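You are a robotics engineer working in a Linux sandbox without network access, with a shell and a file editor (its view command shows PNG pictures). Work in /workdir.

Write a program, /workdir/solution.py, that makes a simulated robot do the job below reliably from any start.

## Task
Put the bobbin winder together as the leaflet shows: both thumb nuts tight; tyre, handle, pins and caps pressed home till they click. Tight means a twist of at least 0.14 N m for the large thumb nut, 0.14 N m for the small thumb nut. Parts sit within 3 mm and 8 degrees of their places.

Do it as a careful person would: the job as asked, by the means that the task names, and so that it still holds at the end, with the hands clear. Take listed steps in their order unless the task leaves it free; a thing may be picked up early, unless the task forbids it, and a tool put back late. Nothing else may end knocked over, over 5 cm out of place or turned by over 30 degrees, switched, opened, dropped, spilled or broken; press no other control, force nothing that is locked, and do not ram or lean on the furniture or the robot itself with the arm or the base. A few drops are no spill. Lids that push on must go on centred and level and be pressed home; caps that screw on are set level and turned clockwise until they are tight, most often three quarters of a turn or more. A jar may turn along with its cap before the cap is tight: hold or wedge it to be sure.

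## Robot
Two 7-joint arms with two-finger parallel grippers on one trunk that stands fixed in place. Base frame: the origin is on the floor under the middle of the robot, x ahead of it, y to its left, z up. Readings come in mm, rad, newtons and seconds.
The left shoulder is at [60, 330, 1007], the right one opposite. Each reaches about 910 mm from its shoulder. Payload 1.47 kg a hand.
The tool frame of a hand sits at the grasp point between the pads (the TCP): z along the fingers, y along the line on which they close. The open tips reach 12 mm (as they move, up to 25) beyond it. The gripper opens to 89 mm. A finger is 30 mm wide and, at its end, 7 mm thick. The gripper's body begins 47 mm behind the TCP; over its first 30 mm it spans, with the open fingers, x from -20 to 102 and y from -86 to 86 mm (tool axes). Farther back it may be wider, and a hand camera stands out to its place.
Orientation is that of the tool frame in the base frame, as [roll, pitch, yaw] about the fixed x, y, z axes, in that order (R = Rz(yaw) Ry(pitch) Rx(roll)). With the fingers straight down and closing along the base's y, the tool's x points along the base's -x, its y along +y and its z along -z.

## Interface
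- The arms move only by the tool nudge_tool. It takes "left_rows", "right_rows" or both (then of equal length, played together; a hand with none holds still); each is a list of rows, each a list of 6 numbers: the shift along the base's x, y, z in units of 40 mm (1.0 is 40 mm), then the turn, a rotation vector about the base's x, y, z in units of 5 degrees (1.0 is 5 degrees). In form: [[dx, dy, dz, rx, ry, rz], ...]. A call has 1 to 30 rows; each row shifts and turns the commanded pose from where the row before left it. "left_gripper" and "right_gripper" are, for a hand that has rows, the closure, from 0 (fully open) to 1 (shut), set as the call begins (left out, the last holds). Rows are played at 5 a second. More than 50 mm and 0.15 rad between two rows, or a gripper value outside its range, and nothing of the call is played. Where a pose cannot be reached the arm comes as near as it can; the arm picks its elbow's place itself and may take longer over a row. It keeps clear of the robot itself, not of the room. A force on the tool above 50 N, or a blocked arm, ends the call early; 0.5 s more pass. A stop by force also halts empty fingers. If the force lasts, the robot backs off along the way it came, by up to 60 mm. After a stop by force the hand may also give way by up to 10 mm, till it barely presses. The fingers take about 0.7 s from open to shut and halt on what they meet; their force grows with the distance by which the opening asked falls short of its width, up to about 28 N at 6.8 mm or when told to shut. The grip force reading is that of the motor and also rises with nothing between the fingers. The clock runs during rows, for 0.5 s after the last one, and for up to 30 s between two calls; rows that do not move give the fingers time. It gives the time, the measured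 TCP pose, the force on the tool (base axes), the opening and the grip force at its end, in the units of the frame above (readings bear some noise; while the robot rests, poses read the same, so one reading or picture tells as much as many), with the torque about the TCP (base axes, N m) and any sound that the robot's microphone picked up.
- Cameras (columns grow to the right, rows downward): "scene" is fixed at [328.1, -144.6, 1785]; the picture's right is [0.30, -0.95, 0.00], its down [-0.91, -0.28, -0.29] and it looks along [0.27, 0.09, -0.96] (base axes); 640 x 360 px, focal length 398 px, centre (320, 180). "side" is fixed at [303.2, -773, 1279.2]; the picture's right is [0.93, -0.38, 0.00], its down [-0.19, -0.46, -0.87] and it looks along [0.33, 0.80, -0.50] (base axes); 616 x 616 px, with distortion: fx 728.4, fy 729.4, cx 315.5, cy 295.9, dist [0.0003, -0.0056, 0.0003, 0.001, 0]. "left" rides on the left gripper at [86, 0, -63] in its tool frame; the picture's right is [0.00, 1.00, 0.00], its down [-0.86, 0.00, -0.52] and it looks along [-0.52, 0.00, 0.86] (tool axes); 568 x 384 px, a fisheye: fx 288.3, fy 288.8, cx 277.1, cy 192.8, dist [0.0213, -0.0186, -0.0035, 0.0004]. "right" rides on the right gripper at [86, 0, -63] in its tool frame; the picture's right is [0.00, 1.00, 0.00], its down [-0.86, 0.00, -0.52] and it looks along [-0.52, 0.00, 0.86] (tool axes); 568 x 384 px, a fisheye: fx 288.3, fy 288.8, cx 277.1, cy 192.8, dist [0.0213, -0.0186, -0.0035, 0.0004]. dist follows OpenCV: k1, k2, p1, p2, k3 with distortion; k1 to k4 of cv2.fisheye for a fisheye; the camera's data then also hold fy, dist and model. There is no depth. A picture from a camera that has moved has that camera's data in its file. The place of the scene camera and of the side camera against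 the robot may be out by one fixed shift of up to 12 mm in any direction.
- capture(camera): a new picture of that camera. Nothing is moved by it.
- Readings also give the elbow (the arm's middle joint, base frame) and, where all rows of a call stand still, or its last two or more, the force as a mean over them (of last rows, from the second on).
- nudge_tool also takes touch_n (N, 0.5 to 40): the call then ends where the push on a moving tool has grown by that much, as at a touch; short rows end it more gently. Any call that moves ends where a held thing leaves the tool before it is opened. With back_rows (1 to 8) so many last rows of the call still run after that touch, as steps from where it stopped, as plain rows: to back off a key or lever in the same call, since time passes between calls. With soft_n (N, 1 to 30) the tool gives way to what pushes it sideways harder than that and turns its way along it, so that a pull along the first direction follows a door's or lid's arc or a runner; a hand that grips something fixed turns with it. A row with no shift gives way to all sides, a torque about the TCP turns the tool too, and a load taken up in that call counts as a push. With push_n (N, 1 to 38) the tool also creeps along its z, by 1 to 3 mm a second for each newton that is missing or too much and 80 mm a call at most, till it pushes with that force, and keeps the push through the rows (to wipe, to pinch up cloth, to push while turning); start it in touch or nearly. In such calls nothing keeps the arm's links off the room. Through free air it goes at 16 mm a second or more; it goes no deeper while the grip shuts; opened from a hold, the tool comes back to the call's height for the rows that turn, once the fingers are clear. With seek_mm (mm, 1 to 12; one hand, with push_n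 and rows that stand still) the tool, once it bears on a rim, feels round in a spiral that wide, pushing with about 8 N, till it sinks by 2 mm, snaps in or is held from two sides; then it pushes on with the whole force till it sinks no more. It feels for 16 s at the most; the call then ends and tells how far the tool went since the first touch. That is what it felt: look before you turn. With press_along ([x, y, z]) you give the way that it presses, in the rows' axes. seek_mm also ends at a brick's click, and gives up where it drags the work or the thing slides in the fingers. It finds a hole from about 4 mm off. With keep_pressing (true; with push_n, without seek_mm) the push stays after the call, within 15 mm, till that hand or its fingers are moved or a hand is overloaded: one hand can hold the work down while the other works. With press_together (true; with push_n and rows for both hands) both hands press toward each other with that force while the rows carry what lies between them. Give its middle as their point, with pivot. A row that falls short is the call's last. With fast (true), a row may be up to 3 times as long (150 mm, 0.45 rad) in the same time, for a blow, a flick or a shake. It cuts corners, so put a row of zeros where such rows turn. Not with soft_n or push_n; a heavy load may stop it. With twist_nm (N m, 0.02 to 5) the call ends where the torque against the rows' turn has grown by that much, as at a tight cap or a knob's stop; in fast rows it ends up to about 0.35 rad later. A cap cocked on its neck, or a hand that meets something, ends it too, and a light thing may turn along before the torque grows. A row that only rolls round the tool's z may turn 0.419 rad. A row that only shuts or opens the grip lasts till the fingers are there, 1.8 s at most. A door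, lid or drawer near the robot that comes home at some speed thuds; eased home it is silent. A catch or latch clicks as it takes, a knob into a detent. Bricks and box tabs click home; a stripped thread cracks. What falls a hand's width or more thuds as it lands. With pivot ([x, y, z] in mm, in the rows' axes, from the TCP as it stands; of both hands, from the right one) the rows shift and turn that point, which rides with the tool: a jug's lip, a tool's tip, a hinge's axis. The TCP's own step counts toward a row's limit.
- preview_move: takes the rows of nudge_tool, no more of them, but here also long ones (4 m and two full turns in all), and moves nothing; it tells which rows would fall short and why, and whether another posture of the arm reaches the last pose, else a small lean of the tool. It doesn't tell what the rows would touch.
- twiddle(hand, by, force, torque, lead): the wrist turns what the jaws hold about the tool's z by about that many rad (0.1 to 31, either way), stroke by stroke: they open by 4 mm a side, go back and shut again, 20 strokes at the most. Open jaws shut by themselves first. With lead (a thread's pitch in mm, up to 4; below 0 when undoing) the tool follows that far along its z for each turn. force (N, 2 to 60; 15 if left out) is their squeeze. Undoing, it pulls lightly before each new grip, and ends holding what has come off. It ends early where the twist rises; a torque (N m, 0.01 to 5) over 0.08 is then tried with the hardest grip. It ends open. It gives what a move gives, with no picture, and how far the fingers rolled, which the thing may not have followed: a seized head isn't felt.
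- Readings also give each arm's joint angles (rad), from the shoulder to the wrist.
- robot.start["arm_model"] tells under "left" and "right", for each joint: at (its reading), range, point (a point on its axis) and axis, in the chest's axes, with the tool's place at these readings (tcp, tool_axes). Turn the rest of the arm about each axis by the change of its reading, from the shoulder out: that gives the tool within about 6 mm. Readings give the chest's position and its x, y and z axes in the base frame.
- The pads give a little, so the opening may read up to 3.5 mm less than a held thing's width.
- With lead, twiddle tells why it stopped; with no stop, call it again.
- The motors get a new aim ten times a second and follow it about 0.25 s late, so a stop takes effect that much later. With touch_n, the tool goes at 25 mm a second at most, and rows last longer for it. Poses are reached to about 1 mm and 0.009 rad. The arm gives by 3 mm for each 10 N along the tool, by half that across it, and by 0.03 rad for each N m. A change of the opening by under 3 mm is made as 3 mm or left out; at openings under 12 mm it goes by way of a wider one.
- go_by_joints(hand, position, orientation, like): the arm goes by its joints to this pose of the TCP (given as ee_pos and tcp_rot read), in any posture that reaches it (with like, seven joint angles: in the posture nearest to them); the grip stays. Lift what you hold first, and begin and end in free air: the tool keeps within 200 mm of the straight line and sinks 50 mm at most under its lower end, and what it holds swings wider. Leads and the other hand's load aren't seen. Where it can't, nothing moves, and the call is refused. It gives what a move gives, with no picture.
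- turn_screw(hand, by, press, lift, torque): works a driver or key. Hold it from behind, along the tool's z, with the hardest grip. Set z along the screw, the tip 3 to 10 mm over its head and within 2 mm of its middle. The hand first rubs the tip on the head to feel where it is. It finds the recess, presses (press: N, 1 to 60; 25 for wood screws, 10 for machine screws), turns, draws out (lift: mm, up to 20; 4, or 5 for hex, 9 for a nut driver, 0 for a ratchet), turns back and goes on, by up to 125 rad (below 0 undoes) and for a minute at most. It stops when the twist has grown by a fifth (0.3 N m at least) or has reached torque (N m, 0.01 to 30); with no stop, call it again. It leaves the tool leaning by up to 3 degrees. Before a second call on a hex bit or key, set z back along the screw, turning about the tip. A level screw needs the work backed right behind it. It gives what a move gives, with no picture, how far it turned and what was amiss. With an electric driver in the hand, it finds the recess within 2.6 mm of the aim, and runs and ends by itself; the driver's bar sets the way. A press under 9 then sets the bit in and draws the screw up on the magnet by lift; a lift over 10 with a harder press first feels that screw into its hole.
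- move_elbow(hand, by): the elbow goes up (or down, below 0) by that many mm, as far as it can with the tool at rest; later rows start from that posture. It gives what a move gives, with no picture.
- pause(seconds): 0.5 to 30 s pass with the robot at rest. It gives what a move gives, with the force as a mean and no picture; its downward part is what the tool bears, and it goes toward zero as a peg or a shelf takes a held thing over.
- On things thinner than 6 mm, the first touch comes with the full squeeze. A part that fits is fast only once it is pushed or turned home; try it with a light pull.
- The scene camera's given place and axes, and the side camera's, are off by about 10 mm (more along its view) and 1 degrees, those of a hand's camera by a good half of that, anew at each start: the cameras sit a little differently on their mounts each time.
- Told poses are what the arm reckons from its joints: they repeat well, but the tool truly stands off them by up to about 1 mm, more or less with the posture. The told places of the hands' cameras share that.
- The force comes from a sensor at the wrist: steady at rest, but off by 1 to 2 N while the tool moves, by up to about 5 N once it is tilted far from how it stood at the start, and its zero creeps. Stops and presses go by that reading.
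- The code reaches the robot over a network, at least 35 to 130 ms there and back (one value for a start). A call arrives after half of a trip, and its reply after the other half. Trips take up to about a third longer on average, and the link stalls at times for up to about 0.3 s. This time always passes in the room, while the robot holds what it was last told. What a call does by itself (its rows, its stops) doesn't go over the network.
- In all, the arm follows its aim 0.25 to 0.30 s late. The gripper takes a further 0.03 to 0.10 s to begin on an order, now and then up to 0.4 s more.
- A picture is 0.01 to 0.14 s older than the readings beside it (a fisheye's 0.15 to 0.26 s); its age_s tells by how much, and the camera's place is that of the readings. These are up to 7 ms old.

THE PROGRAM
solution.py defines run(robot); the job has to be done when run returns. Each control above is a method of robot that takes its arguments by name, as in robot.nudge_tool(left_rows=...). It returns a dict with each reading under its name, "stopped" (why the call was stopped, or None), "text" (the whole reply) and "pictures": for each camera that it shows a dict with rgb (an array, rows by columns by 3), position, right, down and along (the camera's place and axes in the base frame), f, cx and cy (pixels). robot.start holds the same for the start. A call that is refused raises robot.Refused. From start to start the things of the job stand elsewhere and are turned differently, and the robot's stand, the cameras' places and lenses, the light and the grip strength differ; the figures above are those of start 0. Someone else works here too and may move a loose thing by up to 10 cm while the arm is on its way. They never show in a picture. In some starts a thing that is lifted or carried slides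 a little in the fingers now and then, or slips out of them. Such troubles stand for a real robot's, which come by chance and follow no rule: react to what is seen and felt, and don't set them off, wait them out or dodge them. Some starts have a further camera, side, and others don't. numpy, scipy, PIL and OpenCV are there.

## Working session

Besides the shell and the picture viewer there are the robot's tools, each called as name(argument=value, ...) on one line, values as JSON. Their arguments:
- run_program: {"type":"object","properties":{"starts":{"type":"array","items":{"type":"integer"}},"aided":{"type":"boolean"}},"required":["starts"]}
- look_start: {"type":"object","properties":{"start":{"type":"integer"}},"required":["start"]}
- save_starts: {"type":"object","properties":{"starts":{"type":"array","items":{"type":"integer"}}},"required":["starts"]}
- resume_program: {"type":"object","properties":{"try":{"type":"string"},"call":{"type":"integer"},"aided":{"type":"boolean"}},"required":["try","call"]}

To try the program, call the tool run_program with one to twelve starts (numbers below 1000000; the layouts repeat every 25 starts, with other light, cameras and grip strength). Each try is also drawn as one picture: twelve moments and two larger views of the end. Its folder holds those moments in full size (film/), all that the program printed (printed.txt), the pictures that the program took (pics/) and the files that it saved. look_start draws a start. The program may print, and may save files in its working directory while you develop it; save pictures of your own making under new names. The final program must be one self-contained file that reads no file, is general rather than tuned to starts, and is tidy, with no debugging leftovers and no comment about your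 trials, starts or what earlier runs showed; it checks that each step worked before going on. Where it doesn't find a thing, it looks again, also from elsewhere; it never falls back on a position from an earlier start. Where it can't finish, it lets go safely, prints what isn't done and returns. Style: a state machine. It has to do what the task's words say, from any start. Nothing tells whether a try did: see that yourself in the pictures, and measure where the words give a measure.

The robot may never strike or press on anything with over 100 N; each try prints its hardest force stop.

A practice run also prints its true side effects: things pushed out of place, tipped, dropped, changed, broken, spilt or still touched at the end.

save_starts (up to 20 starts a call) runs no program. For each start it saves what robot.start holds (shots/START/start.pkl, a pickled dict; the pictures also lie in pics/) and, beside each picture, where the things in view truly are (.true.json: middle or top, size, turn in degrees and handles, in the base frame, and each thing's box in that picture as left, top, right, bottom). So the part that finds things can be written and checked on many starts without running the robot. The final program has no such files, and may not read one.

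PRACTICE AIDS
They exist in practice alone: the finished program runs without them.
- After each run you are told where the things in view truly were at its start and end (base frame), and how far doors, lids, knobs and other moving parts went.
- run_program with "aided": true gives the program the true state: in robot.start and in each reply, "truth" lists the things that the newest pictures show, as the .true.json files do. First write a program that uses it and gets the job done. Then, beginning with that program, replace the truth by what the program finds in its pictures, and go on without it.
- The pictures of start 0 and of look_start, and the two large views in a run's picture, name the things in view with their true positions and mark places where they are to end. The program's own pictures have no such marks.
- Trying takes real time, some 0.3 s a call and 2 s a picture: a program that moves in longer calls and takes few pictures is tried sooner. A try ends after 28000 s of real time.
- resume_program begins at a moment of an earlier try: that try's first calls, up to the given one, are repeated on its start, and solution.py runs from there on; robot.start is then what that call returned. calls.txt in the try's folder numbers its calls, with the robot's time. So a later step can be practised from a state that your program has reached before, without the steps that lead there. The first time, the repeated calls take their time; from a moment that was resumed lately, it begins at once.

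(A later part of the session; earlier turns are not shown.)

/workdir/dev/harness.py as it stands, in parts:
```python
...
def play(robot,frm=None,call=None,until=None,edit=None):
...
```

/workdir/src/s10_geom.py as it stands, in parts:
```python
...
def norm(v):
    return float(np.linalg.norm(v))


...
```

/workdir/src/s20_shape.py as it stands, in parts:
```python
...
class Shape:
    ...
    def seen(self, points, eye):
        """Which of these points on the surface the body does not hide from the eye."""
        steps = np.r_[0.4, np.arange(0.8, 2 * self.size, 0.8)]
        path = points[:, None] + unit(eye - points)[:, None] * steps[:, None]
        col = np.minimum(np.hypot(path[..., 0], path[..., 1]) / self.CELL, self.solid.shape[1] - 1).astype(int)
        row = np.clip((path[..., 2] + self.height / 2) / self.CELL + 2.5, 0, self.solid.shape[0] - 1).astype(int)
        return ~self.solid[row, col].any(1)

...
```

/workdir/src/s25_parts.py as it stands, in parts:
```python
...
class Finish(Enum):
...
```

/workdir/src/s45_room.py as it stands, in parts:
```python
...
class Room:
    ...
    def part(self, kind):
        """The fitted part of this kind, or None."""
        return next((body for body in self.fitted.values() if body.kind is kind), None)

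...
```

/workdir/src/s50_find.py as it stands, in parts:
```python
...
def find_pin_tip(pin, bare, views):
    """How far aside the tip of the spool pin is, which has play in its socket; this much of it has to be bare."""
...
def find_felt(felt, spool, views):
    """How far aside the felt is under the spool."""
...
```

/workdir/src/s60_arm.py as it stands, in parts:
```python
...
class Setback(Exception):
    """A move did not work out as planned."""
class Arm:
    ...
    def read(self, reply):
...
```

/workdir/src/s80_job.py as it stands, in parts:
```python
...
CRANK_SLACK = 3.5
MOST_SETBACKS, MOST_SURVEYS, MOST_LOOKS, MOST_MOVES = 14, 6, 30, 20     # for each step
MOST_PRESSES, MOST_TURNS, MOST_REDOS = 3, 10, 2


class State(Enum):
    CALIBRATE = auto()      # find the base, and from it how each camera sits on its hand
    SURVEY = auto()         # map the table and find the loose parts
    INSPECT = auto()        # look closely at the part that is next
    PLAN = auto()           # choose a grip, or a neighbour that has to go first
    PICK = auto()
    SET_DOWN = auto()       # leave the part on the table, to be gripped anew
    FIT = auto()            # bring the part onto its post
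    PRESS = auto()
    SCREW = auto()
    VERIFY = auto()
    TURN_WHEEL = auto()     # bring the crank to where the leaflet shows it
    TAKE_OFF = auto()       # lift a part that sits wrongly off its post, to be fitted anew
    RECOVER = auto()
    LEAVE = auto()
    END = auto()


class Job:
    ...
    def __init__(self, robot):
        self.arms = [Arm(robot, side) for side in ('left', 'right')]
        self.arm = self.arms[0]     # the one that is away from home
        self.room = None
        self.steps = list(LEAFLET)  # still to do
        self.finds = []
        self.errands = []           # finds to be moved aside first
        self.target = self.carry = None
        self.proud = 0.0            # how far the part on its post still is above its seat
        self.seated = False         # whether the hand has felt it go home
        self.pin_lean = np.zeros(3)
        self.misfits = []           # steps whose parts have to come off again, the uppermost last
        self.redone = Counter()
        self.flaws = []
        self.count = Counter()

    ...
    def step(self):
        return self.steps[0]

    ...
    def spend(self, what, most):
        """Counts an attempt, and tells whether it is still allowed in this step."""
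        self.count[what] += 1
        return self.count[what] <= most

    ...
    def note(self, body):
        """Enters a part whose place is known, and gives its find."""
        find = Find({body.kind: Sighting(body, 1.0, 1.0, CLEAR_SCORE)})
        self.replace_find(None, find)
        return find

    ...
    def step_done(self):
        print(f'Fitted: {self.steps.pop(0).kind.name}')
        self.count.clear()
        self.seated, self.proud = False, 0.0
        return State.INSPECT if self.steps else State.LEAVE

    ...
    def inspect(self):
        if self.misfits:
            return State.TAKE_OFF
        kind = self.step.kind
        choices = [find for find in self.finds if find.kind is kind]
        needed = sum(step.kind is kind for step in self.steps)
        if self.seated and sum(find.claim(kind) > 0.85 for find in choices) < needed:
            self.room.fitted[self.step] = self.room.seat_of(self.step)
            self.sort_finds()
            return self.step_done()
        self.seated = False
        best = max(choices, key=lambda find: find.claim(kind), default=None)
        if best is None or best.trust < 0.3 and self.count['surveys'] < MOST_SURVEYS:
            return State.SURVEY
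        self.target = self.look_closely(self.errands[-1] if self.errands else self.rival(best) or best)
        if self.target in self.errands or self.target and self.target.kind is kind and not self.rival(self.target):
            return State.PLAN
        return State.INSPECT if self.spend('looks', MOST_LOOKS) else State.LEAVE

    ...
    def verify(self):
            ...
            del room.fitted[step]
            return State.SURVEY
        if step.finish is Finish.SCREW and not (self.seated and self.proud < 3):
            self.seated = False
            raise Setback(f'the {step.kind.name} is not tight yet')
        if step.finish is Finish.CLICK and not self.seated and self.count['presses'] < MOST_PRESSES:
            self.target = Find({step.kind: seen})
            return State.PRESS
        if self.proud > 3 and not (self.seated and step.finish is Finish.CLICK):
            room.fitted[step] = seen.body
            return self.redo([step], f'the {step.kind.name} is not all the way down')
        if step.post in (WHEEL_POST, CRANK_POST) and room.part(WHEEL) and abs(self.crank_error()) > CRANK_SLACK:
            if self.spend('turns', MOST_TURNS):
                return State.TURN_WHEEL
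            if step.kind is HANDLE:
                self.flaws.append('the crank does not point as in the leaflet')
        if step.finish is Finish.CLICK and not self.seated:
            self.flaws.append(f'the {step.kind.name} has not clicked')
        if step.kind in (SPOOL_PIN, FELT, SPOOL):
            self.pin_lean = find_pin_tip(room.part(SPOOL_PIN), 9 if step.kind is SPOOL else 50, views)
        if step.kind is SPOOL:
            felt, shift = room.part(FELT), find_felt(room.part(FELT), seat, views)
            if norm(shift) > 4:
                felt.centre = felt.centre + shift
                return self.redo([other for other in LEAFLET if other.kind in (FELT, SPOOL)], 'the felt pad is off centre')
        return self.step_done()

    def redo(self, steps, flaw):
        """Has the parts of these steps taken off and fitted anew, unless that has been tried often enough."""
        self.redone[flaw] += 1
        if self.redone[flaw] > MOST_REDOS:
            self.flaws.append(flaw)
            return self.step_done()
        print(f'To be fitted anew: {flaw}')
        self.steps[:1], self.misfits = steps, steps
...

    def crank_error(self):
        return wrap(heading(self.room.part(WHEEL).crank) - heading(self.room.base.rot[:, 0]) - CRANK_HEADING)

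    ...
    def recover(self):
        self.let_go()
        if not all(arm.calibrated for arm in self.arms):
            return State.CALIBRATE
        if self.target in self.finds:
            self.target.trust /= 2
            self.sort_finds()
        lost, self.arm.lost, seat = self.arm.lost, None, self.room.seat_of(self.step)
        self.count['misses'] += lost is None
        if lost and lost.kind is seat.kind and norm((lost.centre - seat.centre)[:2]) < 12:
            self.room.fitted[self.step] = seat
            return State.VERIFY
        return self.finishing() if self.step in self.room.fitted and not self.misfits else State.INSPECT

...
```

View /workdir/runs/037_start28/film.png

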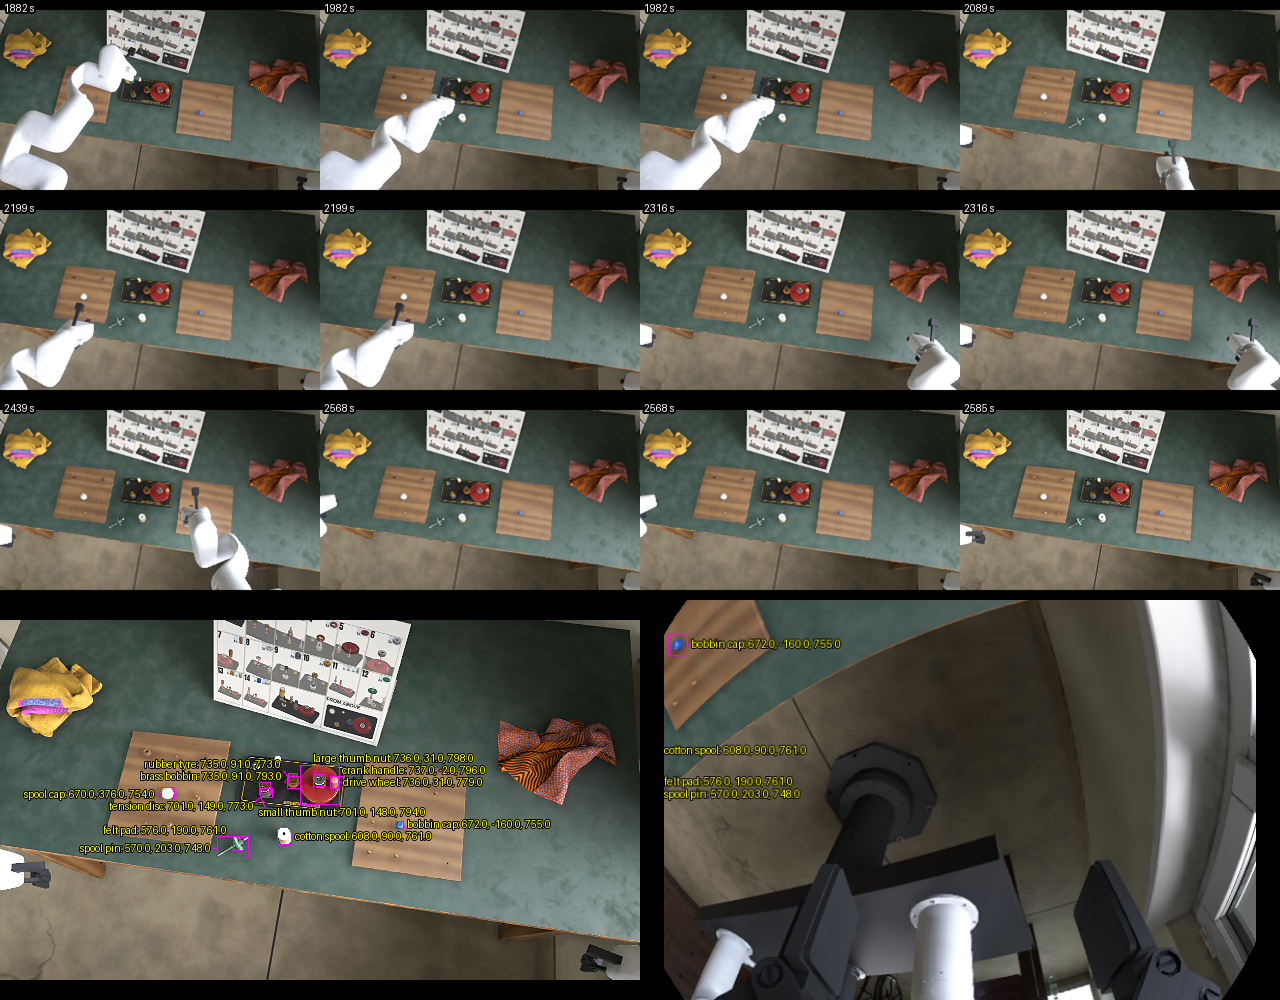

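```bash
cd /workdir; grep -l "all the way down" runs/*/out.txt; python - <<'E'
p='src/s80_job.py'; s=open(p).read()
s=s.replace("""    TAKE_OFF = auto()       # lift a part that sits wrongly off its post, to be fitted anew
""","")
s=s.replace("""        self.misfits = []           # steps whose parts have to come off again, the uppermost last
        self.redone = Counter()
""","")
s=s.replace("""        if self.misfits:
            return State.TAKE_OFF
""","")
s=s.replace(" and not self.misfits else"," else")
s=s.replace("""MOST_SETBACKS, MOST_SURVEYS, MOST_LOOKS, MOST_MOVES = 14, 6, 30, 20     # for each step
MOST_PRESSES, MOST_TURNS, MOST_REDOS = 3, 10, 2
""","""MOST_SETBACKS, MOST_SURVEYS, MOST_LOOKS, MOST_MOVES, MOST_PRESSES, MOST_TURNS = 14, 6, 30, 20, 3, 10    # for each step
""")
old=s[s.index("        if self.proud > 3 and not (self.seated"):s.index("    def crank_error(self):")]
new='''        if self.proud > 3 and not (self.seated and step.finish is Finish.CLICK):
            if self.spend('doubts', 1):
                raise Setback(f'the {step.kind.name} does not seem to be all the way down')
            return self.take_back(seen.body)
        if step.post in (WHEEL_POST, CRANK_POST) and room.part(WHEEL) and abs(self.crank_error()) > CRANK_SLACK:
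            if self.spend('turns', MOST_TURNS):
                return State.TURN_WHEEL
            if step.kind is HANDLE:
                self.flaws.append('the crank does not point as in the leaflet')
        if step.finish is Finish.CLICK and not self.seated:
            self.flaws.append(f'the {step.kind.name} has not clicked')
        if step.kind in (SPOOL_PIN, FELT, SPOOL):
            self.pin_lean = find_pin_tip(room.part(SPOOL_PIN), 9 if step.kind is SPOOL else 50, views)
        if step.kind is SPOOL and norm(find_felt(room.part(FELT), seat, views)) > 4:
            self.flaws.append('the felt pad has slid aside under the spool')
        return self.step_done()

    def take_back(self, body):
        """Has the step's part, which is stuck on its way down, laid aside to be fitted anew."""
        del self.room.fitted[self.step]
        self.seated, self.count['presses'], self.count['doubts'] = False, 0, 0
        self.target = self.note(body)
        self.errands.append(self.target)
        return State.PLAN

'''
s=s.replace(old,new); open(p,'w').write(s)
E
cat > solution.py <<'E'
import sys; sys.path.insert(0,'/workdir/dev')
from harness import play
def run(robot): play(robot)
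E
python -c "import sys; sys.path[:0]=['src','dev']; import harness"; cat src/s10_geom.py src/s20_shape.py
```

```text
runs/018_start4/out.txt
runs/029_start29/out.txt
import copy
import itertools
import re
from collections import Counter
from dataclasses import dataclass, replace
from enum import Enum, auto
from functools import cache, cached_property, lru_cache

import cv2
import numpy as np
from scipy import ndimage
from scipy.optimize import least_squares, linear_sum_assignment
from scipy.spatial.transform import Rotation

# ----------------------------------------------------------------------------
# Geometry (mm and degrees, unless a name says otherwise)
# ----------------------------------------------------------------------------

UP = np.array([0.0, 0.0, 1.0])
HOOKS = {}  #DEV
def log(*a): HOOKS.get('log', lambda *a: 0)(*a)  #DEV
def show(*a): HOOKS.get('show', lambda *a: 0)(*a)  #DEV


def norm(v):
    return float(np.linalg.norm(v))


def unit(v):
    v = np.asarray(v, float)
    return v / (np.linalg.norm(v, axis=-1, keepdims=True) + 1e-12)


def cross(a, b):
    return np.stack([a[..., 1] * b[..., 2] - a[..., 2] * b[..., 1],
                     a[..., 2] * b[..., 0] - a[..., 0] * b[..., 2],
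                     a[..., 0] * b[..., 1] - a[..., 1] * b[..., 0]], -1)


def sind(a):
    return np.sin(np.radians(a))


def cosd(a):
    return np.cos(np.radians(a))


def angle(a, b):
    return float(np.degrees(np.arctan2(norm(cross(a, b)), a @ b)))


def heading(v):
    return float(np.degrees(np.arctan2(v[1], v[0])))


def level(azimuth):
    """The level unit vector with this heading."""
    return np.array([cosd(azimuth), sind(azimuth), 0.0])


def wrap(a):
    return (a + 180.0) % 360.0 - 180.0


def turn(rotvec):
    return cv2.Rodrigues(np.radians(np.asarray(rotvec, float)))[0]


def turn_between(a, b):
    """The shortest rotation that carries direction a onto direction b."""
    axis = cross(a, b)
    if norm(axis) < 1e-9:
        axis = across(a)[0]
    return turn(unit(axis) * angle(a, b))


def rotvec_of(rot):
    return Rotation.from_matrix(rot).as_rotvec(degrees=True)


def across(axis):
    """Two unit vectors that are square to the axis and to each other."""
    first = unit(cross(UP if abs(axis[2]) < 0.9 else level(90), axis))
    return first, cross(axis, first)


def rectangle(half, z=0.0):
    return np.c_[np.array([[1, 1], [1, -1], [-1, -1], [-1, 1]]) * half, np.full(4, z)]


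def hand_frame(azimuth, lean, roll=0.0):
    """Tool axes with the fingers leaning toward the azimuth and the camera on top."""
    return turn([0, 0, azimuth]) @ turn([0, -lean, 0]) @ turn([0, 0, roll]) @ np.diag([1.0, -1.0, -1.0])


@dataclass
class Pose:
    p: np.ndarray
    rot: np.ndarray

    def out(self, local):
        return np.asarray(local) @ self.rot.T + self.p

    def into(self, world):
        return (np.asarray(world) - self.p) @ self.rot

    def __matmul__(self, other):
        return Pose(self.out(other.p), self.rot @ other.rot)

    def inverse(self):
        return Pose(-self.p @ self.rot, self.rot.T)

    def shifted(self, by):
        return Pose(self.p + by, self.rot)

    def turned(self, rot, about):
        return Pose(about + rot @ (self.p - about), rot @ self.rot)

    def toward(self, other, share):
        return Pose(self.p + share * (other.p - self.p), turn(share * rotvec_of(other.rot @ self.rot.T)) @ self.rot)
from s10_geom import *
# ----------------------------------------------------------------------------
# Turned shapes
# ----------------------------------------------------------------------------


class Shape:
    """A turned body, given by its profile: (radius, height) corners from the foot's bore outward, up and back in.

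    Points in the shape's own frame have z along its axis and their origin at half its height.
    """

    CELL = 0.1

    def __init__(self, profile):
        corners = np.array(profile, float)
        self.height = corners[:, 1].max()
        self.radius = corners[:, 0].max()
        self.size = float(np.hypot(self.radius, self.height / 2))
        self.corners = corners - [0, self.height / 2]
        self.next = np.roll(self.corners, -1, 0)
        side = self.next - self.corners
        self.length = np.linalg.norm(side, axis=1)
        self.normal = np.c_[side[:, 1], -side[:, 0]] / self.length[:, None]
        self.real = np.maximum(self.corners[:, 0], self.next[:, 0]) > 0
        grid = np.zeros((int(self.height / self.CELL) + 5, int(self.radius / self.CELL) + 5), np.uint8)
        cv2.fillPoly(grid, [np.round(corners / self.CELL + [0, 2]).astype(np.int32)], 1)
        self.solid = cv2.erode(grid, np.ones((3, 3), np.uint8)) > 0
        self.outlines = {}

    def seen(self, points, eye):
        """Which of these points on the surface the body does not hide from the eye."""
        steps = np.r_[0.4, np.arange(0.8, 2 * self.size, 0.8)]
        path = points[:, None] + unit(eye - points)[:, None] * steps[:, None]
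        col = np.minimum(np.hypot(path[..., 0], path[..., 1]) / self.CELL, self.solid.shape[1] - 1).astype(int)
        row = np.clip((path[..., 2] + self.height / 2) / self.CELL + 2.5, 0, self.solid.shape[0] - 1).astype(int)
        return ~self.solid[row, col].any(1)

    def outline(self, polar, distance):
        """Points, tangents and weights of the edges that an eye in the x-z plane sees."""
        key = (int(round(polar / 3)), int(round(np.log(distance) / 0.2)))
        if key not in self.outlines:
            eye = np.exp(0.2 * key[1]) * np.array([sind(3 * key[0] + 0.1), 0, cosd(3 * key[0] + 0.1)])
            pieces = [*self._rims(eye), *self._flanks(eye)]
            points, tangents, weights = (np.concatenate(column) for column in zip(*pieces))
            keep = weights > 0
            keep[keep] = self.seen(points[keep], eye)
            self.outlines[key] = points[keep], tangents[keep], weights[keep]
        return self.outlines[key]

    def _rims(self, eye):
        for i, (r, z) in enumerate(self.corners):
            if r == 0:
                continue
            count = int(np.clip(2.2 * r, 10, 48))
            a = (np.arange(count) + 0.5) * 2 * np.pi / count
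            radial = np.c_[np.cos(a), np.sin(a), np.zeros(count)]
            points, tangents = radial * r + z * UP, cross(UP, radial)
            sight = unit(eye - points)
            before, after = self.normal[i - 1], self.normal[i]
            facing = [((radial * n[0] + n[1] * UP) * sight).sum(1) > 0 for n in (before, after)]
            convex = before[0] * after[1] - before[1] * after[0] > 0
            crease = 0.5 * (before @ after < cosd(30))
            weight = np.where(facing[0] != facing[1], 1.0 * convex, crease * facing[0])
            yield points, tangents, weight * np.linalg.norm(cross(tangents, sight), axis=1) * 2 * np.pi * r / count

    def _flanks(self, eye):
        for a, b, n, length in zip(self.corners, self.next, self.normal, self.length):
            if n[0] < 0.2 or length < 1.2:
                continue
            cosine = (n @ a - n[1] * eye[2]) / (n[0] * eye[0])
            if abs(cosine) < 1:
                count = int(np.ceil(length / 2.8))
                rz = a + (b - a) * ((np.arange(count) + 0.5) / count)[:, None]
                for sign in (1, -1):
                    plane = np.array([[cosine, sign * np.sqrt(1 - cosine ** 2), 0], UP])
                    points, tangents = rz @ plane, np.tile((b - a) / length @ plane, (count, 1))
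                    shown = np.linalg.norm(cross(tangents, unit(eye - points)), axis=1)
                    yield points, tangents, shown * length / count

    def edges(self, centre, axis, eye):
        """The outline in the base frame."""
        sight = eye - centre
        first = unit(sight - (sight @ axis) * axis + 1e-6)
        frame = np.array([first, cross(axis, first), axis])
        points, tangents, weights = self.outline(angle(sight, axis), norm(sight))
        return centre + points @ frame, tangents @ frame, weights

    def girth(self, heights, margin):
        """The outer radius at these heights, with a margin all round."""
        radii = (self.solid * np.arange(self.solid.shape[1])).max(1) * self.CELL + margin
        inside = np.abs(heights) < self.height / 2 + margin
        return inside * radii[np.clip((heights + self.height / 2) / self.CELL + 2, 4, len(radii) - 6).astype(int)]

    def depth(self, axis):
        """How far the lowest point lies under the middle."""
        slope = np.sqrt(max(1 - axis[2] ** 2, 0))
        return float((self.corners[:, 0] * slope - self.corners[:, 1] * axis[2]).max())

    @cached_property
    def balance(self):
        """The height of the centre of mass over the middle."""
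        masses = self.solid @ np.arange(self.solid.shape[1])
        return float(masses @ (np.arange(len(masses)) - 2) / masses.sum() * self.CELL - self.height / 2)

    @cached_property
    def rests(self):
        """The tilts of the axis at which the body can lie on level ground."""
        hull = cv2.convexHull(np.r_[self.corners, self.corners * [-1, 1]].astype(np.float32))[:, 0].astype(float)
        tilts = []
        for a, b in zip(hull, np.roll(hull, -1, 0)):
            side = unit(b - a)
            margin = min(side @ ([0, self.balance] - a), side @ (b - [0, self.balance]))
            if side[1] >= 0 and margin > 2.3:
                tilts.append(float(np.degrees(np.arctan2(abs(side[1]), side[0]))))
        return sorted(tilts)

    @cached_property
    def tipping(self):
        """The tilt up to which the body falls back onto its foot."""
        foot = self.corners[self.corners[:, 1] < 1.1 - self.height / 2, 0].max()
        return float(np.degrees(np.arctan2(foot, self.balance + self.height / 2)))

    @cached_property
    def skin(self):
        """Points all over the surface, close enough for a millimetre grid."""
        rings = []
        for a, b, length in zip(self.corners[self.real], self.next[self.real], self.length[self.real]):
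            for r, z in np.linspace(a, b, int(np.ceil(length / 0.7)), endpoint=False):
                around = np.linspace(0, 2 * np.pi, int(2 * np.pi * r / 0.7) + 1, endpoint=False)
                rings.append(np.c_[r * np.cos(around), r * np.sin(around), np.full(len(around), z)])
        return np.concatenate(rings)


def place(points, centre, axis):
    """Points of a shape's own frame in the base frame."""
    return centre + points @ np.array([*across(axis), axis])
```

```bash
cd /workdir; cat src/s30_view.py src/s35_base.py src/s40_kin.py
```

```text
from s25_parts import *
# ----------------------------------------------------------------------------
# Pictures
# ----------------------------------------------------------------------------

OPEN = 88.8
GLARE = 205


def tip_reach(width):
    """How far the finger tips reach beyond the TCP at this opening (the fingers swing on 55 mm links)."""
    return float(np.sqrt(55.0 ** 2 - (35.465 - (OPEN - width) / 2) ** 2) - 30.0)


def box_corners(x, y, z):
    return np.array(list(itertools.product(x, y, z)), float)


def sample(image, uv):
    """The image at these pixel places (an array of at least two dimensions, then 2)."""
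    uv = uv.astype(np.float32)
    flat = uv.reshape(-1, uv.shape[-2], 2)
    values = cv2.remap(image, flat[..., 0], flat[..., 1], cv2.INTER_LINEAR)
    return values.reshape(uv.shape[:-1] + image.shape[2:])


def hue_of(rgb):
    tone = np.log(np.asarray(rgb, np.float32) + 8)
    return tone[..., ::2] - tone[..., 1:2]


class View:
    """A picture with its camera's model; for a hand's camera also with the tool's pose and opening."""

    def __init__(self, picture, tool, width, cast):
        self.rgb = np.ascontiguousarray(picture['rgb'])
        left, _, right = np.linalg.svd(np.array([picture['right'], picture['down'], picture['along']], float).T)
        self.told = self.eye = Pose(np.array(picture['position'], float), left @ right)
        self.focal = np.array([picture['f'], picture.get('fy', picture['f'])])
        self.centre = np.array([picture['cx'], picture['cy']])
        self.fisheye = picture.get('model') == 'fisheye'
        self.dist = np.array(picture['dist'][:4]) if self.fisheye else np.zeros(4)
        self.tool, self.width, self.cast = tool, width, cast
        self.mask = None

    def correct(self, mount):
        """Applies the camera's true seat: a shift and a rotation vector in its own axes."""
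        self.eye = self.told @ Pose(mount[:3], turn(mount[3:]))
        self.mask = None
        return self

    def _bend(self, theta):
        t = theta * theta
        return 1 + t * (self.dist[0] + t * (self.dist[1] + t * (self.dist[2] + t * self.dist[3])))

    def project(self, points, eye=None):
        x = (eye or self.eye).into(points)
        if not self.fisheye:
            return x[..., :2] / np.maximum(x[..., 2:], 1e-3) * self.focal + self.centre
        aside = np.hypot(x[..., 0], x[..., 1]) + 1e-9
        theta = np.minimum(np.arctan2(aside, x[..., 2]), 1.4)
        return x[..., :2] * (theta * self._bend(theta) / aside)[..., None] * self.focal + self.centre

    def usable(self):
        """Where the picture shows the room: inside the lens's circle and beside the fingers."""
        if self.mask is None:
            self.mask = np.zeros(self.rgb.shape[:2], np.uint8)
            self.mask[2:-2, 2:-2] = 255
            if self.fisheye:
                rows, cols = np.indices(self.mask.shape)
                self.mask[np.hypot(cols - self.centre[0], rows - self.centre[1]) > 1.02 * self.focal[0]] = 0
            if self.tool is not None:
                for block in self._finger_blocks():
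                    points = np.concatenate([(block + other) / 2 for other in block])
                    hull = cv2.convexHull(np.round(self.project(self.tool.out(points))).astype(np.int32))
                    cv2.fillConvexPoly(self.mask, hull, 0)
        return self.mask

    def _finger_blocks(self):
        tip, inner = tip_reach(self.width), self.width / 2
        for side in (1, -1):
            yield box_corners((-17, 17), side * (inner + np.array([-0.5, 8.5])), (tip - 42, tip + 0.5))
            yield box_corners((-14, 14), side * (inner + np.array([0, 14])), (tip - 42, tip - 5))
            yield box_corners((-19, 19), side * (inner + np.array([-1, 22])), (tip - 65, tip - 37))
            yield box_corners((-19, 19), side * (inner + np.array([-3, 45])), (tip - 75, tip - 48))

    def shows(self, points):
        uv = self.project(points)
        return sample(self.usable(), uv[None])[0] == 255


class Patch:
    """An undistorted cut-out of a view round a place, with the strength of its edges."""

    def __init__(self, view, centre, half):
        self.view, self.eye = view, view.eye.p
        distance = norm(centre - self.eye)
        self.scale = float(np.clip(0.85 * distance / view.focal[0], 0.3, 1.0))
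        self.focal = distance / self.scale
        along = unit(centre - self.eye)
        right = unit(cross(view.eye.rot[:, 1], along))
        self.axes = np.array([right, cross(along, right), along])
        self.middle = int(half / self.scale)
        grid = (np.arange(2 * self.middle + 1) - self.middle) / self.focal
        rays = along + grid[None, :, None] * right + grid[:, None, None] * self.axes[1]
        uv = view.project(self.eye + rays).astype(np.float32)
        self.rgb = cv2.remap(view.rgb, uv[..., 0], uv[..., 1], cv2.INTER_CUBIC, borderMode=cv2.BORDER_REPLICATE)
        self.valid = cv2.erode(sample(view.usable(), uv), np.ones((3, 3), np.uint8))
        soft = cv2.GaussianBlur(self.rgb.astype(np.float32), (0, 0), 0.9)
        tone = np.log(soft + 25)
        tone += 0.6 * (tone - tone.mean(2, keepdims=True))
        gx, gy = (cv2.Sobel(tone, cv2.CV_32F, *order, scale=0.125) for order in ((1, 0), (0, 1)))
        self.tensor = np.dstack([(gx * gx).mean(2), (gx * gy).mean(2), (gy * gy).mean(2)])

    def project(self, points):
        x = (points - self.eye) @ self.axes.T
        return x[..., :2] / x[..., 2:] * self.focal + self.middle

    def ignore(self, polygons):
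        for corners in polygons:
            for a, b in zip(corners, np.roll(corners, -1, 0)):
                line = np.linspace(a, b, 12)
                line = line[unit(line - self.eye) @ self.axes[2] > 0.5]
                cv2.polylines(self.valid, [np.round(self.project(line)).astype(np.int32)], False, 0, 2)

    def hide(self, points):
        cv2.fillConvexPoly(self.valid, cv2.convexHull(np.round(self.project(points)).astype(np.int32)), 0)

    def trace(self, points, tangents):
        """Pixel places and normals of edge points, and how a shift of each moves it along its normal (mm/mm)."""
        x = (points - self.eye) @ self.axes.T
        flat = x[:, :2] / x[:, 2:]
        t = tangents @ self.axes.T
        along = unit(t[:, :2] - flat * t[:, 2:])
        normals = np.c_[-along[:, 1], along[:, 0]]
        gain = np.c_[normals, -(normals * flat).sum(1)] @ self.axes * (self.focal * self.scale / x[:, 2:])
        return flat * self.focal + self.middle, normals, gain

    @staticmethod
    def strength(tensor, nx, ny):
        """Contrast across an edge with this normal, less that along it."""
        normal = tensor[..., 0] * nx * nx + 2 * tensor[..., 1] * nx * ny + tensor[..., 2] * ny * ny
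        tangent = tensor[..., 0] + tensor[..., 2] - normal
        return np.maximum(np.sqrt(np.maximum(normal, 0)) - 0.8 * np.sqrt(np.maximum(tangent, 0)), 0)

    @staticmethod
    def belief(strength):
        """From 0 for grain to 1 for a clear edge."""
        return strength ** 2 / (strength ** 2 + 0.035 ** 2)

    @cached_property
    def votes(self):
        """For eight directions of its normal: what an outline gains by passing near each pixel."""
        kernel = np.ones((2 * int(1.2 / self.scale) + 1,) * 2, np.uint8)
        layers = [self.belief(self.strength(self.tensor, cosd(a), sind(a))) for a in 22.5 * np.arange(8)]
        layers = [0.5 * layer + 0.5 * cv2.blur(cv2.dilate(layer, kernel), (3, 3)) for layer in layers]
        return ((np.array(layers) - 0.3) * (self.valid > 0)).astype(np.float32)

    def nearest_edges(self, uv, normals, reach):
        """Offset (mm along the normal) of the best edge within reach of each point, and the belief in it."""
        steps = np.arange(-int(reach / self.scale) - 2, int(reach / self.scale) + 2.1, 0.7)
        steps -= steps.mean()
        line = sample(self.tensor, uv[:, None] + normals[:, None] * steps[:, None])
        value = self.strength(line, normals[:, :1], normals[:, 1:])
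        before, here, after = value[:, :-2], value[:, 1:-1], value[:, 2:]
        offset = (steps[1:-1] + 0.35 * (before - after) / np.minimum(before - 2 * here + after, -1e-9)) * self.scale
        belief = np.where((here >= before) & (here > after), self.belief(here), 0)
        best = (belief * here ** 0.3 * np.exp(-np.minimum((offset / reach) ** 2 * 1.5, 30))).argmax(1)
        rows = np.arange(len(uv))
        return np.clip(offset[rows, best], -2 * reach, 2 * reach), belief[rows, best]


# ----------------------------------------------------------------------------
# Fitting a shape to the edges in some patches
# ----------------------------------------------------------------------------


@dataclass
class Fit:
    centre: np.ndarray
    axis: np.ndarray
    match: float = 0.0      # share of the expected outline that the pictures show
    evidence: float = 0.0   # length of outline found, less a charge for what is missing


def edge_terms(shape, patches, centre, axis, reach):
    """For every usable outline point: offset to the edge, belief, weight, and gains for a shift and a turn."""
    columns = []
    for patch in patches:
        points, tangents, weights = shape.edges(centre, axis, patch.eye)
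        uv, normals, gain = patch.trace(points, tangents)
        offset, belief = patch.nearest_edges(uv, normals, reach)
        weights = weights * (sample(patch.valid, uv[None])[0] == 255)
        slack = np.full(len(uv), max(0.75 * patch.scale, 0.35))
        columns.append((offset, belief, weights, slack, np.c_[gain, cross(points - centre, gain)]))
    return [np.concatenate(column) for column in zip(*columns)]


def judge(shape, patches, centre, axis):
    offset, belief, weights, slack, _ = edge_terms(shape, patches, centre, axis, 1.0)
    found = weights @ (belief * np.exp(-0.5 * (offset / slack) ** 2))
    return Fit(centre, axis, found / (weights.sum() + 10), (found - 0.3 * weights.sum()) / len(patches))


def refine(shape, patches, start, reaches=(2.5, 1.8, 1.2, 1.0, 0.8), spread=(4.0, 4.0, 4.0), lean=15.0, frame=None):
    """Draws the shape onto the nearest edges. spread (mm, in the frame's axes) and lean tell how sure the start is."""
    centre, axis = start.centre, start.axis
    frame = np.eye(3) if frame is None else frame
    for reach in reaches:
        offset, belief, weights, slack, gain = edge_terms(shape, patches, centre, axis, reach)
        sides = np.array(across(axis))
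        rows = np.c_[gain[:, :3], gain[:, 3:] @ sides.T]
        prior = np.zeros((5, 5))
        prior[:3, :3] = frame @ np.diag(np.array(spread) ** -2.0) @ frame.T
        prior[3:, 3:] = np.eye(2) / np.radians(lean) ** 2
        back = np.r_[start.centre - centre, sides @ cross(axis, start.axis)]
        step = np.zeros(5)
        for _ in range(3):
            trust = 0.3 * weights * belief / slack ** 2 / (1 + ((offset - rows @ step) / (0.45 * reach)) ** 2) ** 2
            step = np.linalg.solve(rows.T * trust @ rows + prior, rows.T @ (trust * offset) + prior @ back)
        centre, axis = centre + step[:3], unit(axis + cross(step[3:] @ sides, axis))
    return judge(shape, patches, centre, axis)


def scan(shape, patches, centres, axis):
    """A rough score for the shape at each of these centres, which lie close together."""
    middle, scores = centres.mean(0), 0
    for patch in patches:
        points, tangents, weights = shape.edges(middle, axis, patch.eye)
        uv, normals, _ = patch.trace(points, tangents)
        layer = np.round(np.arctan2(normals[:, 1], normals[:, 0]) * 8 / np.pi).astype(int) % 8
        strides = np.array([1, patch.votes.shape[2]])
        cells = layer * patch.votes[0].size + np.round(uv).astype(int) @ strides
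        shifts = np.round(patch.project(centres) - patch.project(middle)).astype(int) @ strides
        scores = scores + patch.votes.take(shifts[:, None] + cells, mode='clip') @ weights.astype(np.float32)
    return scores


def colour_share(kind, patches, fit):
    """The share of the body's picture that has the colours of its kind."""
    points = place(kind.shape.skin[::max(len(kind.shape.skin) // 400, 1)], fit.centre, fit.axis)
    shares = [np.zeros(1)]
    for patch in patches:
        uv = patch.project(points)[None]
        rgb = sample(patch.rgb, uv)[sample(patch.valid, uv) == 255]
        likeness = [colour.likeness(hue_of(rgb) - patch.view.cast) for colour in kind.colours]
        shares.append(np.max([0.5 * (rgb.min(1) > GLARE)] + likeness, 0))
    return float(np.concatenate(shares).mean())
from s30_view import *
# ----------------------------------------------------------------------------
# The winder's base: its gold line tells where a camera is
# ----------------------------------------------------------------------------

BASE_HALF = np.array([60.0, 120.0])
BASE_THICK = 16.0
LINE_HALF = np.array([53.8, 113.73])


def gold_line():
    """Points along the straight stretches of the line, and their tangents, in the frame of the base's top."""
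    points, tangents = [], []
    for axis, count in ((0, 22), (1, 46)):
        along = np.eye(3)[axis]
        for side in (1, -1):
            spots = np.linspace(-1, 1, count)[:, None] * (LINE_HALF[axis] - 9) * along
            points.append(spots + side * LINE_HALF[1 - axis] * np.eye(3)[1 - axis])
            tangents.append(np.tile(along, (count, 1)))
    return np.concatenate(points), np.concatenate(tangents)


LINE_POINTS, LINE_TANGENTS = gold_line()


def disc_kernel(radius):
    return cv2.getStructuringElement(cv2.MORPH_ELLIPSE, (2 * int(radius) + 1,) * 2)


def goldness(rgb):
    tone = np.log(rgb.astype(np.float32) + 25)
    return tone[..., 0] + tone[..., 1] - 1.5 * tone[..., 2]


def ground_grid(x_range, y_range, z, cell):
    """Points of a level grid; rows run along x, columns along y."""
    x, y = np.arange(*x_range, cell), np.arange(*y_range, cell)
    return np.stack(np.broadcast_arrays(x[:, None], y[None, :], float(z)), -1)


def trace_line(view, base, reach, eye=None):
    """Finds the line near where it is expected: which points were found, their pixel places and normals."""
    points = base.out(LINE_POINTS)
    uv = view.project(points, eye)
    along = unit(view.project(points + LINE_TANGENTS @ base.rot.T, eye) - uv)
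    normals = np.c_[-along[:, 1], along[:, 0]]
    steps = np.arange(-reach - 4, reach + 4.1, 0.5)
    lines = uv[:, None] + normals[:, None] * steps[:, None]
    gold = goldness(view.rgb)
    value = sum(sample(gold, lines + shift * along[:, None]) for shift in (-2, 0, 2)) / 3
    value = ndimage.gaussian_filter1d(value, 1.5, axis=1)
    ridge = value[:, 8:-8] - np.maximum(value[:, :-16], value[:, 16:])
    rows, peak = np.arange(len(uv)), ridge.argmax(1) + 8
    before, here, after = (value[rows, peak + k] for k in (-1, 0, 1))
    fine = np.clip(0.5 * (before - after) / np.minimum(before - 2 * here + after, -1e-9), -1, 1)
    found = uv + normals * (steps[peak] + 0.5 * fine)[:, None]
    good = (ridge.max(1) > 0.13) & (sample(view.usable(), found[None])[0] == 255)
    return good, found[good], normals[good]


def line_misses(view, base, eye, traced):
    good, found, normals = traced
    return ((view.project(base.out(LINE_POINTS[good]), eye) - found) * normals).sum(1)


def base_in_view(view, base, reaches=(9, 4, 2), sure=(1.5, 0.25)):
    """The base's pose as this one view sees it, and on how many points of the line that rests."""
    shift, pivot = np.zeros(6), view.eye.p

    def moved(x):
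        return base.turned(turn(x[3:]), pivot).shifted(x[:3])

    misses = np.zeros(0)
    for reach in reaches:
        traced = trace_line(view, moved(shift), reach)
        softness = 0.1 * reach
        shift = least_squares(lambda x: np.r_[line_misses(view, moved(x), view.eye, traced) / softness,
                                              x / np.repeat(sure, 3)], shift, loss='cauchy', max_nfev=12).x
        misses = line_misses(view, moved(shift), view.eye, traced)
    return moved(shift), int((np.abs(misses) < 0.4).sum())


def base_guesses(view, z):
    """The likeliest poses of the base's top at this height, by how well the line stands out there."""
    cell, middle = 3.0, 45
    x, y, _ = view.eye.p
    grid = ground_grid((x - 380, x + 380), (y - 450, y + 450), z, cell)
    uv = view.project(grid)
    gold = cv2.GaussianBlur(goldness(view.rgb), (0, 0), 0.7)
    ridge = cv2.morphologyEx(gold, cv2.MORPH_TOPHAT, np.ones((7, 7), np.uint8))
    ridge = cv2.dilate(ridge * (cv2.erode(view.usable(), disc_kernel(4)) > 0), np.ones((3, 3), np.uint8))
    votes = cv2.GaussianBlur(np.clip(sample(ridge, uv) - 0.1, 0, 0.12), (0, 0), 1.0)
    guesses = []
    for yaw in range(-90, 90, 2):
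        masks = np.zeros((2, 2 * middle + 1, 2 * middle + 1), np.float32)
        for mask, size, thickness in ((masks[0], 1.0, 1), (masks[1], 0.85, -1)):
            outline = (rectangle(size * LINE_HALF) @ turn([0, 0, yaw]).T)[:, 1::-1] / cell + middle
            cv2.drawContours(mask, [np.round(outline).astype(np.int32)], 0, 1.0, thickness)
            mask /= mask.sum()
        score = cv2.filter2D(votes, -1, masks[0] - masks[1], borderType=cv2.BORDER_CONSTANT)
        spot = np.unravel_index(score.argmax(), score.shape)
        guesses.append((score[spot], Pose(grid[spot], turn([0, 0, yaw]))))
    return [pose for _, pose in sorted(guesses, key=lambda guess: -guess[0])[:4]]


def levelled(base, spot=(0, 0)):
    """The level pose that has this spot of the base in the same place."""
    rot, spot = turn([0, 0, heading(base.rot[:, 0])]), np.r_[spot, 0]
    return Pose(base.out(spot) - rot @ spot, rot)


def search_base(view, heights):
    """The base's pose from one view that shows most of it, or None; it may be half a turn off."""
    for z in heights:
        fits = [base_in_view(view, guess, (8, 5, 3, 2), (8.0, 0.6)) for guess in base_guesses(view, z)]
        base, count = max(fits, key=lambda fit: fit[1])
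        if count > 0.5 * len(LINE_POINTS):
            return levelled(base)
    return None


def faced(base, views):
    """The base's pose, turned by half a turn if the posts and sockets are seen that way round."""
    def evidence(pose):
        centres = {spot: pose.out([*spot, shape.height / 2]) for spot, shape in FIXTURES.items()}
        return sum(refine(FIXTURES[spot], [Patch(view, centre, 35) for view in views], Fit(centre, UP),
                          spread=(1, 1, 1), lean=0.5).evidence for spot, centre in centres.items())

    return max(base, base.turned(turn([0, 0, 180]), base.p), key=evidence)


def calibrate(views, base, height=None):
    """The camera's seat on its hand and the base's pose, from views in which the line is seen from many sides.

    The views alone tell the base's height poorly, so it may be given as it was felt.
    """
    def unpack(x):
        return Pose(x[:3], turn(x[3:6])), Pose(x[6:9], turn([0, 0, x[9]]))

    x = np.r_[np.zeros(6), base.p, heading(base.rot[:, 0])]
    for reach in (22, 12, 6, 4):
        seat, base = unpack(x)
        traced = [trace_line(view, base, reach, view.told @ seat) for view in views]

        def misses(y):
            seat, base = unpack(y)
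            lines = [line_misses(view, base, view.told @ seat, line) for view, line in zip(views, traced)]
            return np.r_[np.concatenate(lines) / max(0.15 * reach, 0.8), y[:3] / 6, y[3:6] / 0.7]

        x = least_squares(misses, x, loss='cauchy', max_nfev=15).x
    base = unpack(x)[1]
    seen = [base_in_view(view.correct(x[:6]), base, (4, 2, 2), (4, 1.5)) for view in views]
    pairs = [(view, pose.inverse() @ view.eye) for view, (pose, count) in zip(views, seen) if count > 45]

    def gaps(y):
        seat, base = unpack(y)
        rows = [y[:3] / 6, y[3:6] / 0.7, [0 if height is None else (y[8] - height) / 0.1]]
        for view, eye in pairs:
            told, true = view.told @ seat, base @ eye
            rows += [(told.p - true.p) / 0.4, rotvec_of(told.rot @ true.rot.T) / 0.1]
        return np.concatenate(rows)

    answer = least_squares(gaps, x, loss='soft_l1', f_scale=2.0)
    trusted = len(pairs) >= 4 and np.median(np.abs(answer.fun)) < 1.6
    return answer.x[:6], unpack(answer.x)[1], trusted


def colour_cast(views, base):
    """The hue in which these views show the black of the base."""
    points = base.out(ground_grid((-45, 45), (-105, 105), 0, 5).reshape(-1, 3))
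    pixels = [sample(view.rgb, view.project(points)[None])[0][view.shows(points)] for view in views]
    return hue_of(np.median(np.concatenate(pixels), 0))
from s10_geom import *
# ----------------------------------------------------------------------------
# The arm's joints
# ----------------------------------------------------------------------------


def spin(angles, axis):
    """Rotation matrices about the y (1) or z (2) axis, for angles in rad."""
    angles = np.asarray(angles, float)
    i, j = (2, 0) if axis == 1 else (0, 1)
    rot = np.zeros(angles.shape + (3, 3))
    rot[..., axis, axis] = 1
    rot[..., i, i] = rot[..., j, j] = np.cos(angles)
    rot[..., j, i] = np.sin(angles)
    rot[..., i, j] = -np.sin(angles)
    return rot


class Kinematics:
    """Forward and closed-form inverse kinematics of one arm."""

    UPPER = np.array([52.5, 0.0, 293.0])
    FORE = np.array([-77.5, 0.0, 342.5])
    HAND = np.array([-76.0, 0.0, 246.8])
    TOOL = np.diag([-1.0, -1.0, 1.0])
    SPAN = 640.0

    def __init__(self, model, chest):
        self.shoulder = np.array(model['point'][0]) + chest
        self.sense = np.array([np.sign(model['axis'][0][2]), 1.0] * 4)[:7]
        self.limits = np.array(model['range'])

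    def azimuth(self, point):
        return heading(point - self.shoulder)

    def stretch(self, p, rot):
        """How far the wrist has to be from the shoulder at least."""
        z = rot[..., 2]
        back = p - self.HAND[2] * z - self.shoulder
        along = (back * z).sum(-1)
        aside = np.sqrt(np.maximum((back * back).sum(-1) - along ** 2, 0))
        return np.hypot(along, aside + self.HAND[0])

    def forward(self, q):
        """The tool's pose, the elbow and the wrist."""
        a = q * self.sense
        rot = spin(a[0], 2) @ spin(a[1], 1) @ spin(a[2], 2)
        elbow = self.shoulder + rot @ self.UPPER
        rot = rot @ spin(a[3], 1)
        wrist = elbow + rot @ self.FORE
        rot = rot @ spin(a[4], 2) @ spin(a[5], 1)
        return Pose(wrist + rot @ self.HAND, rot @ spin(a[6], 2) @ self.TOOL), elbow, wrist

    def way(self, start, angles, goal, count):
        """The poses that the tool passes from the start while the joints go evenly from these angles to the goal."""
        poses = [self.forward(q)[0] for q in np.linspace(angles, goal, count)]
        return [pose.shifted(share * (start.p - poses[0].p)) for pose, share in zip(poses, np.linspace(1, 0, count))]

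    def postures(self, pose):
        """Joint angles that reach the pose, with their elbows and wrists."""
        a7 = np.tile(np.radians(np.arange(-166.0, 167.0, 2.0)), 2)
        side = np.repeat([1.0, -1.0], len(a7) // 2)
        r6 = pose.rot @ self.TOOL @ spin(-a7, 2)
        reach = pose.p - r6 @ self.HAND - self.shoulder
        far = np.linalg.norm(reach, axis=1)
        upper, fore = norm(self.UPPER), norm(self.FORE)
        bend = np.arccos(np.clip((far ** 2 - upper ** 2 - fore ** 2) / (2 * upper * fore), -1, 1))
        a4 = bend + np.arctan2(self.UPPER[0], self.UPPER[2]) - np.arctan2(self.FORE[0], self.FORE[2])
        r4 = spin(a4, 1)
        local = unit(self.UPPER + r4 @ self.FORE)
        local_y = np.broadcast_to(level(90), local.shape)
        local_frame = np.stack([local, local_y, cross(local, local_y)], -1)
        forearm = np.einsum('nij,ni->nj', local_frame, r4[:, :, 2])
        out = unit(reach)
        left = unit(cross(UP, out))
        high = cross(out, left)
        axis6 = r6[:, :, 1]
        c, s = (axis6 * high).sum(1) * forearm[:, 2], -(axis6 * left).sum(1) * forearm[:, 2]
        ratio = -(axis6 * out).sum(1) * forearm[:, 0] / (np.hypot(c, s) + 1e-9)
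        swivel = np.arctan2(s, c) + side * np.arccos(np.clip(ratio, -1, 1))
        y = left * np.cos(swivel)[:, None] + high * np.sin(swivel)[:, None]
        r3 = np.stack([out, y, cross(out, y)], -1) @ local_frame.transpose(0, 2, 1)
        wrist = (r3 @ r4).transpose(0, 2, 1) @ r6
        a5 = np.arctan2(-wrist[:, 0, 1], wrist[:, 1, 1])
        a6 = np.arctan2(-wrist[:, 2, 0], wrist[:, 2, 2])
        flip = np.where((r3[:, :2, 2] * out[:, :2]).sum(1) < 0, -1.0, 1.0)
        a1 = np.arctan2(flip * r3[:, 1, 2], flip * r3[:, 0, 2])
        a2 = flip * np.arccos(np.clip(r3[:, 2, 2], -1, 1))
        a3 = np.arctan2(flip * r3[:, 2, 1], -flip * r3[:, 2, 0])
        q = np.stack([a1, a2, a3, a4, a5, a6, a7], 1) * self.sense
        good = (far < self.SPAN + 6) & (np.abs(ratio) <= 1)
        good &= ((q > self.limits[:, 0] + 0.15) & (q < self.limits[:, 1] - 0.15)).all(1)
        return q[good], (self.shoulder + r3 @ self.UPPER)[good], (self.shoulder + reach)[good], swivel[good]

    def posture(self, pose, floor):
        """The most comfortable posture (elbow up, wrist above the floor) and its strain, or None."""
        q, elbow, wrist, swivel = self.postures(pose)
        if not len(q):
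            return None, np.inf
        strain = (wrap(np.degrees(swivel)) / 50) ** 2 + (q[:, 2] / 1.8) ** 2 + (q[:, 4] / 1.6) ** 2
        strain += (np.maximum(np.abs(q[:, 6]) - 2.1, 0) / 0.35) ** 2 + (np.maximum(0.8 - q[:, 3], 0) / 0.25) ** 2
        strain += 100 * (np.minimum(elbow[:, 2] - 60, wrist[:, 2]) < floor)
        best = int(strain.argmin())
        return (q[best], strain[best]) if strain[best] < 8 else (None, np.inf)
```

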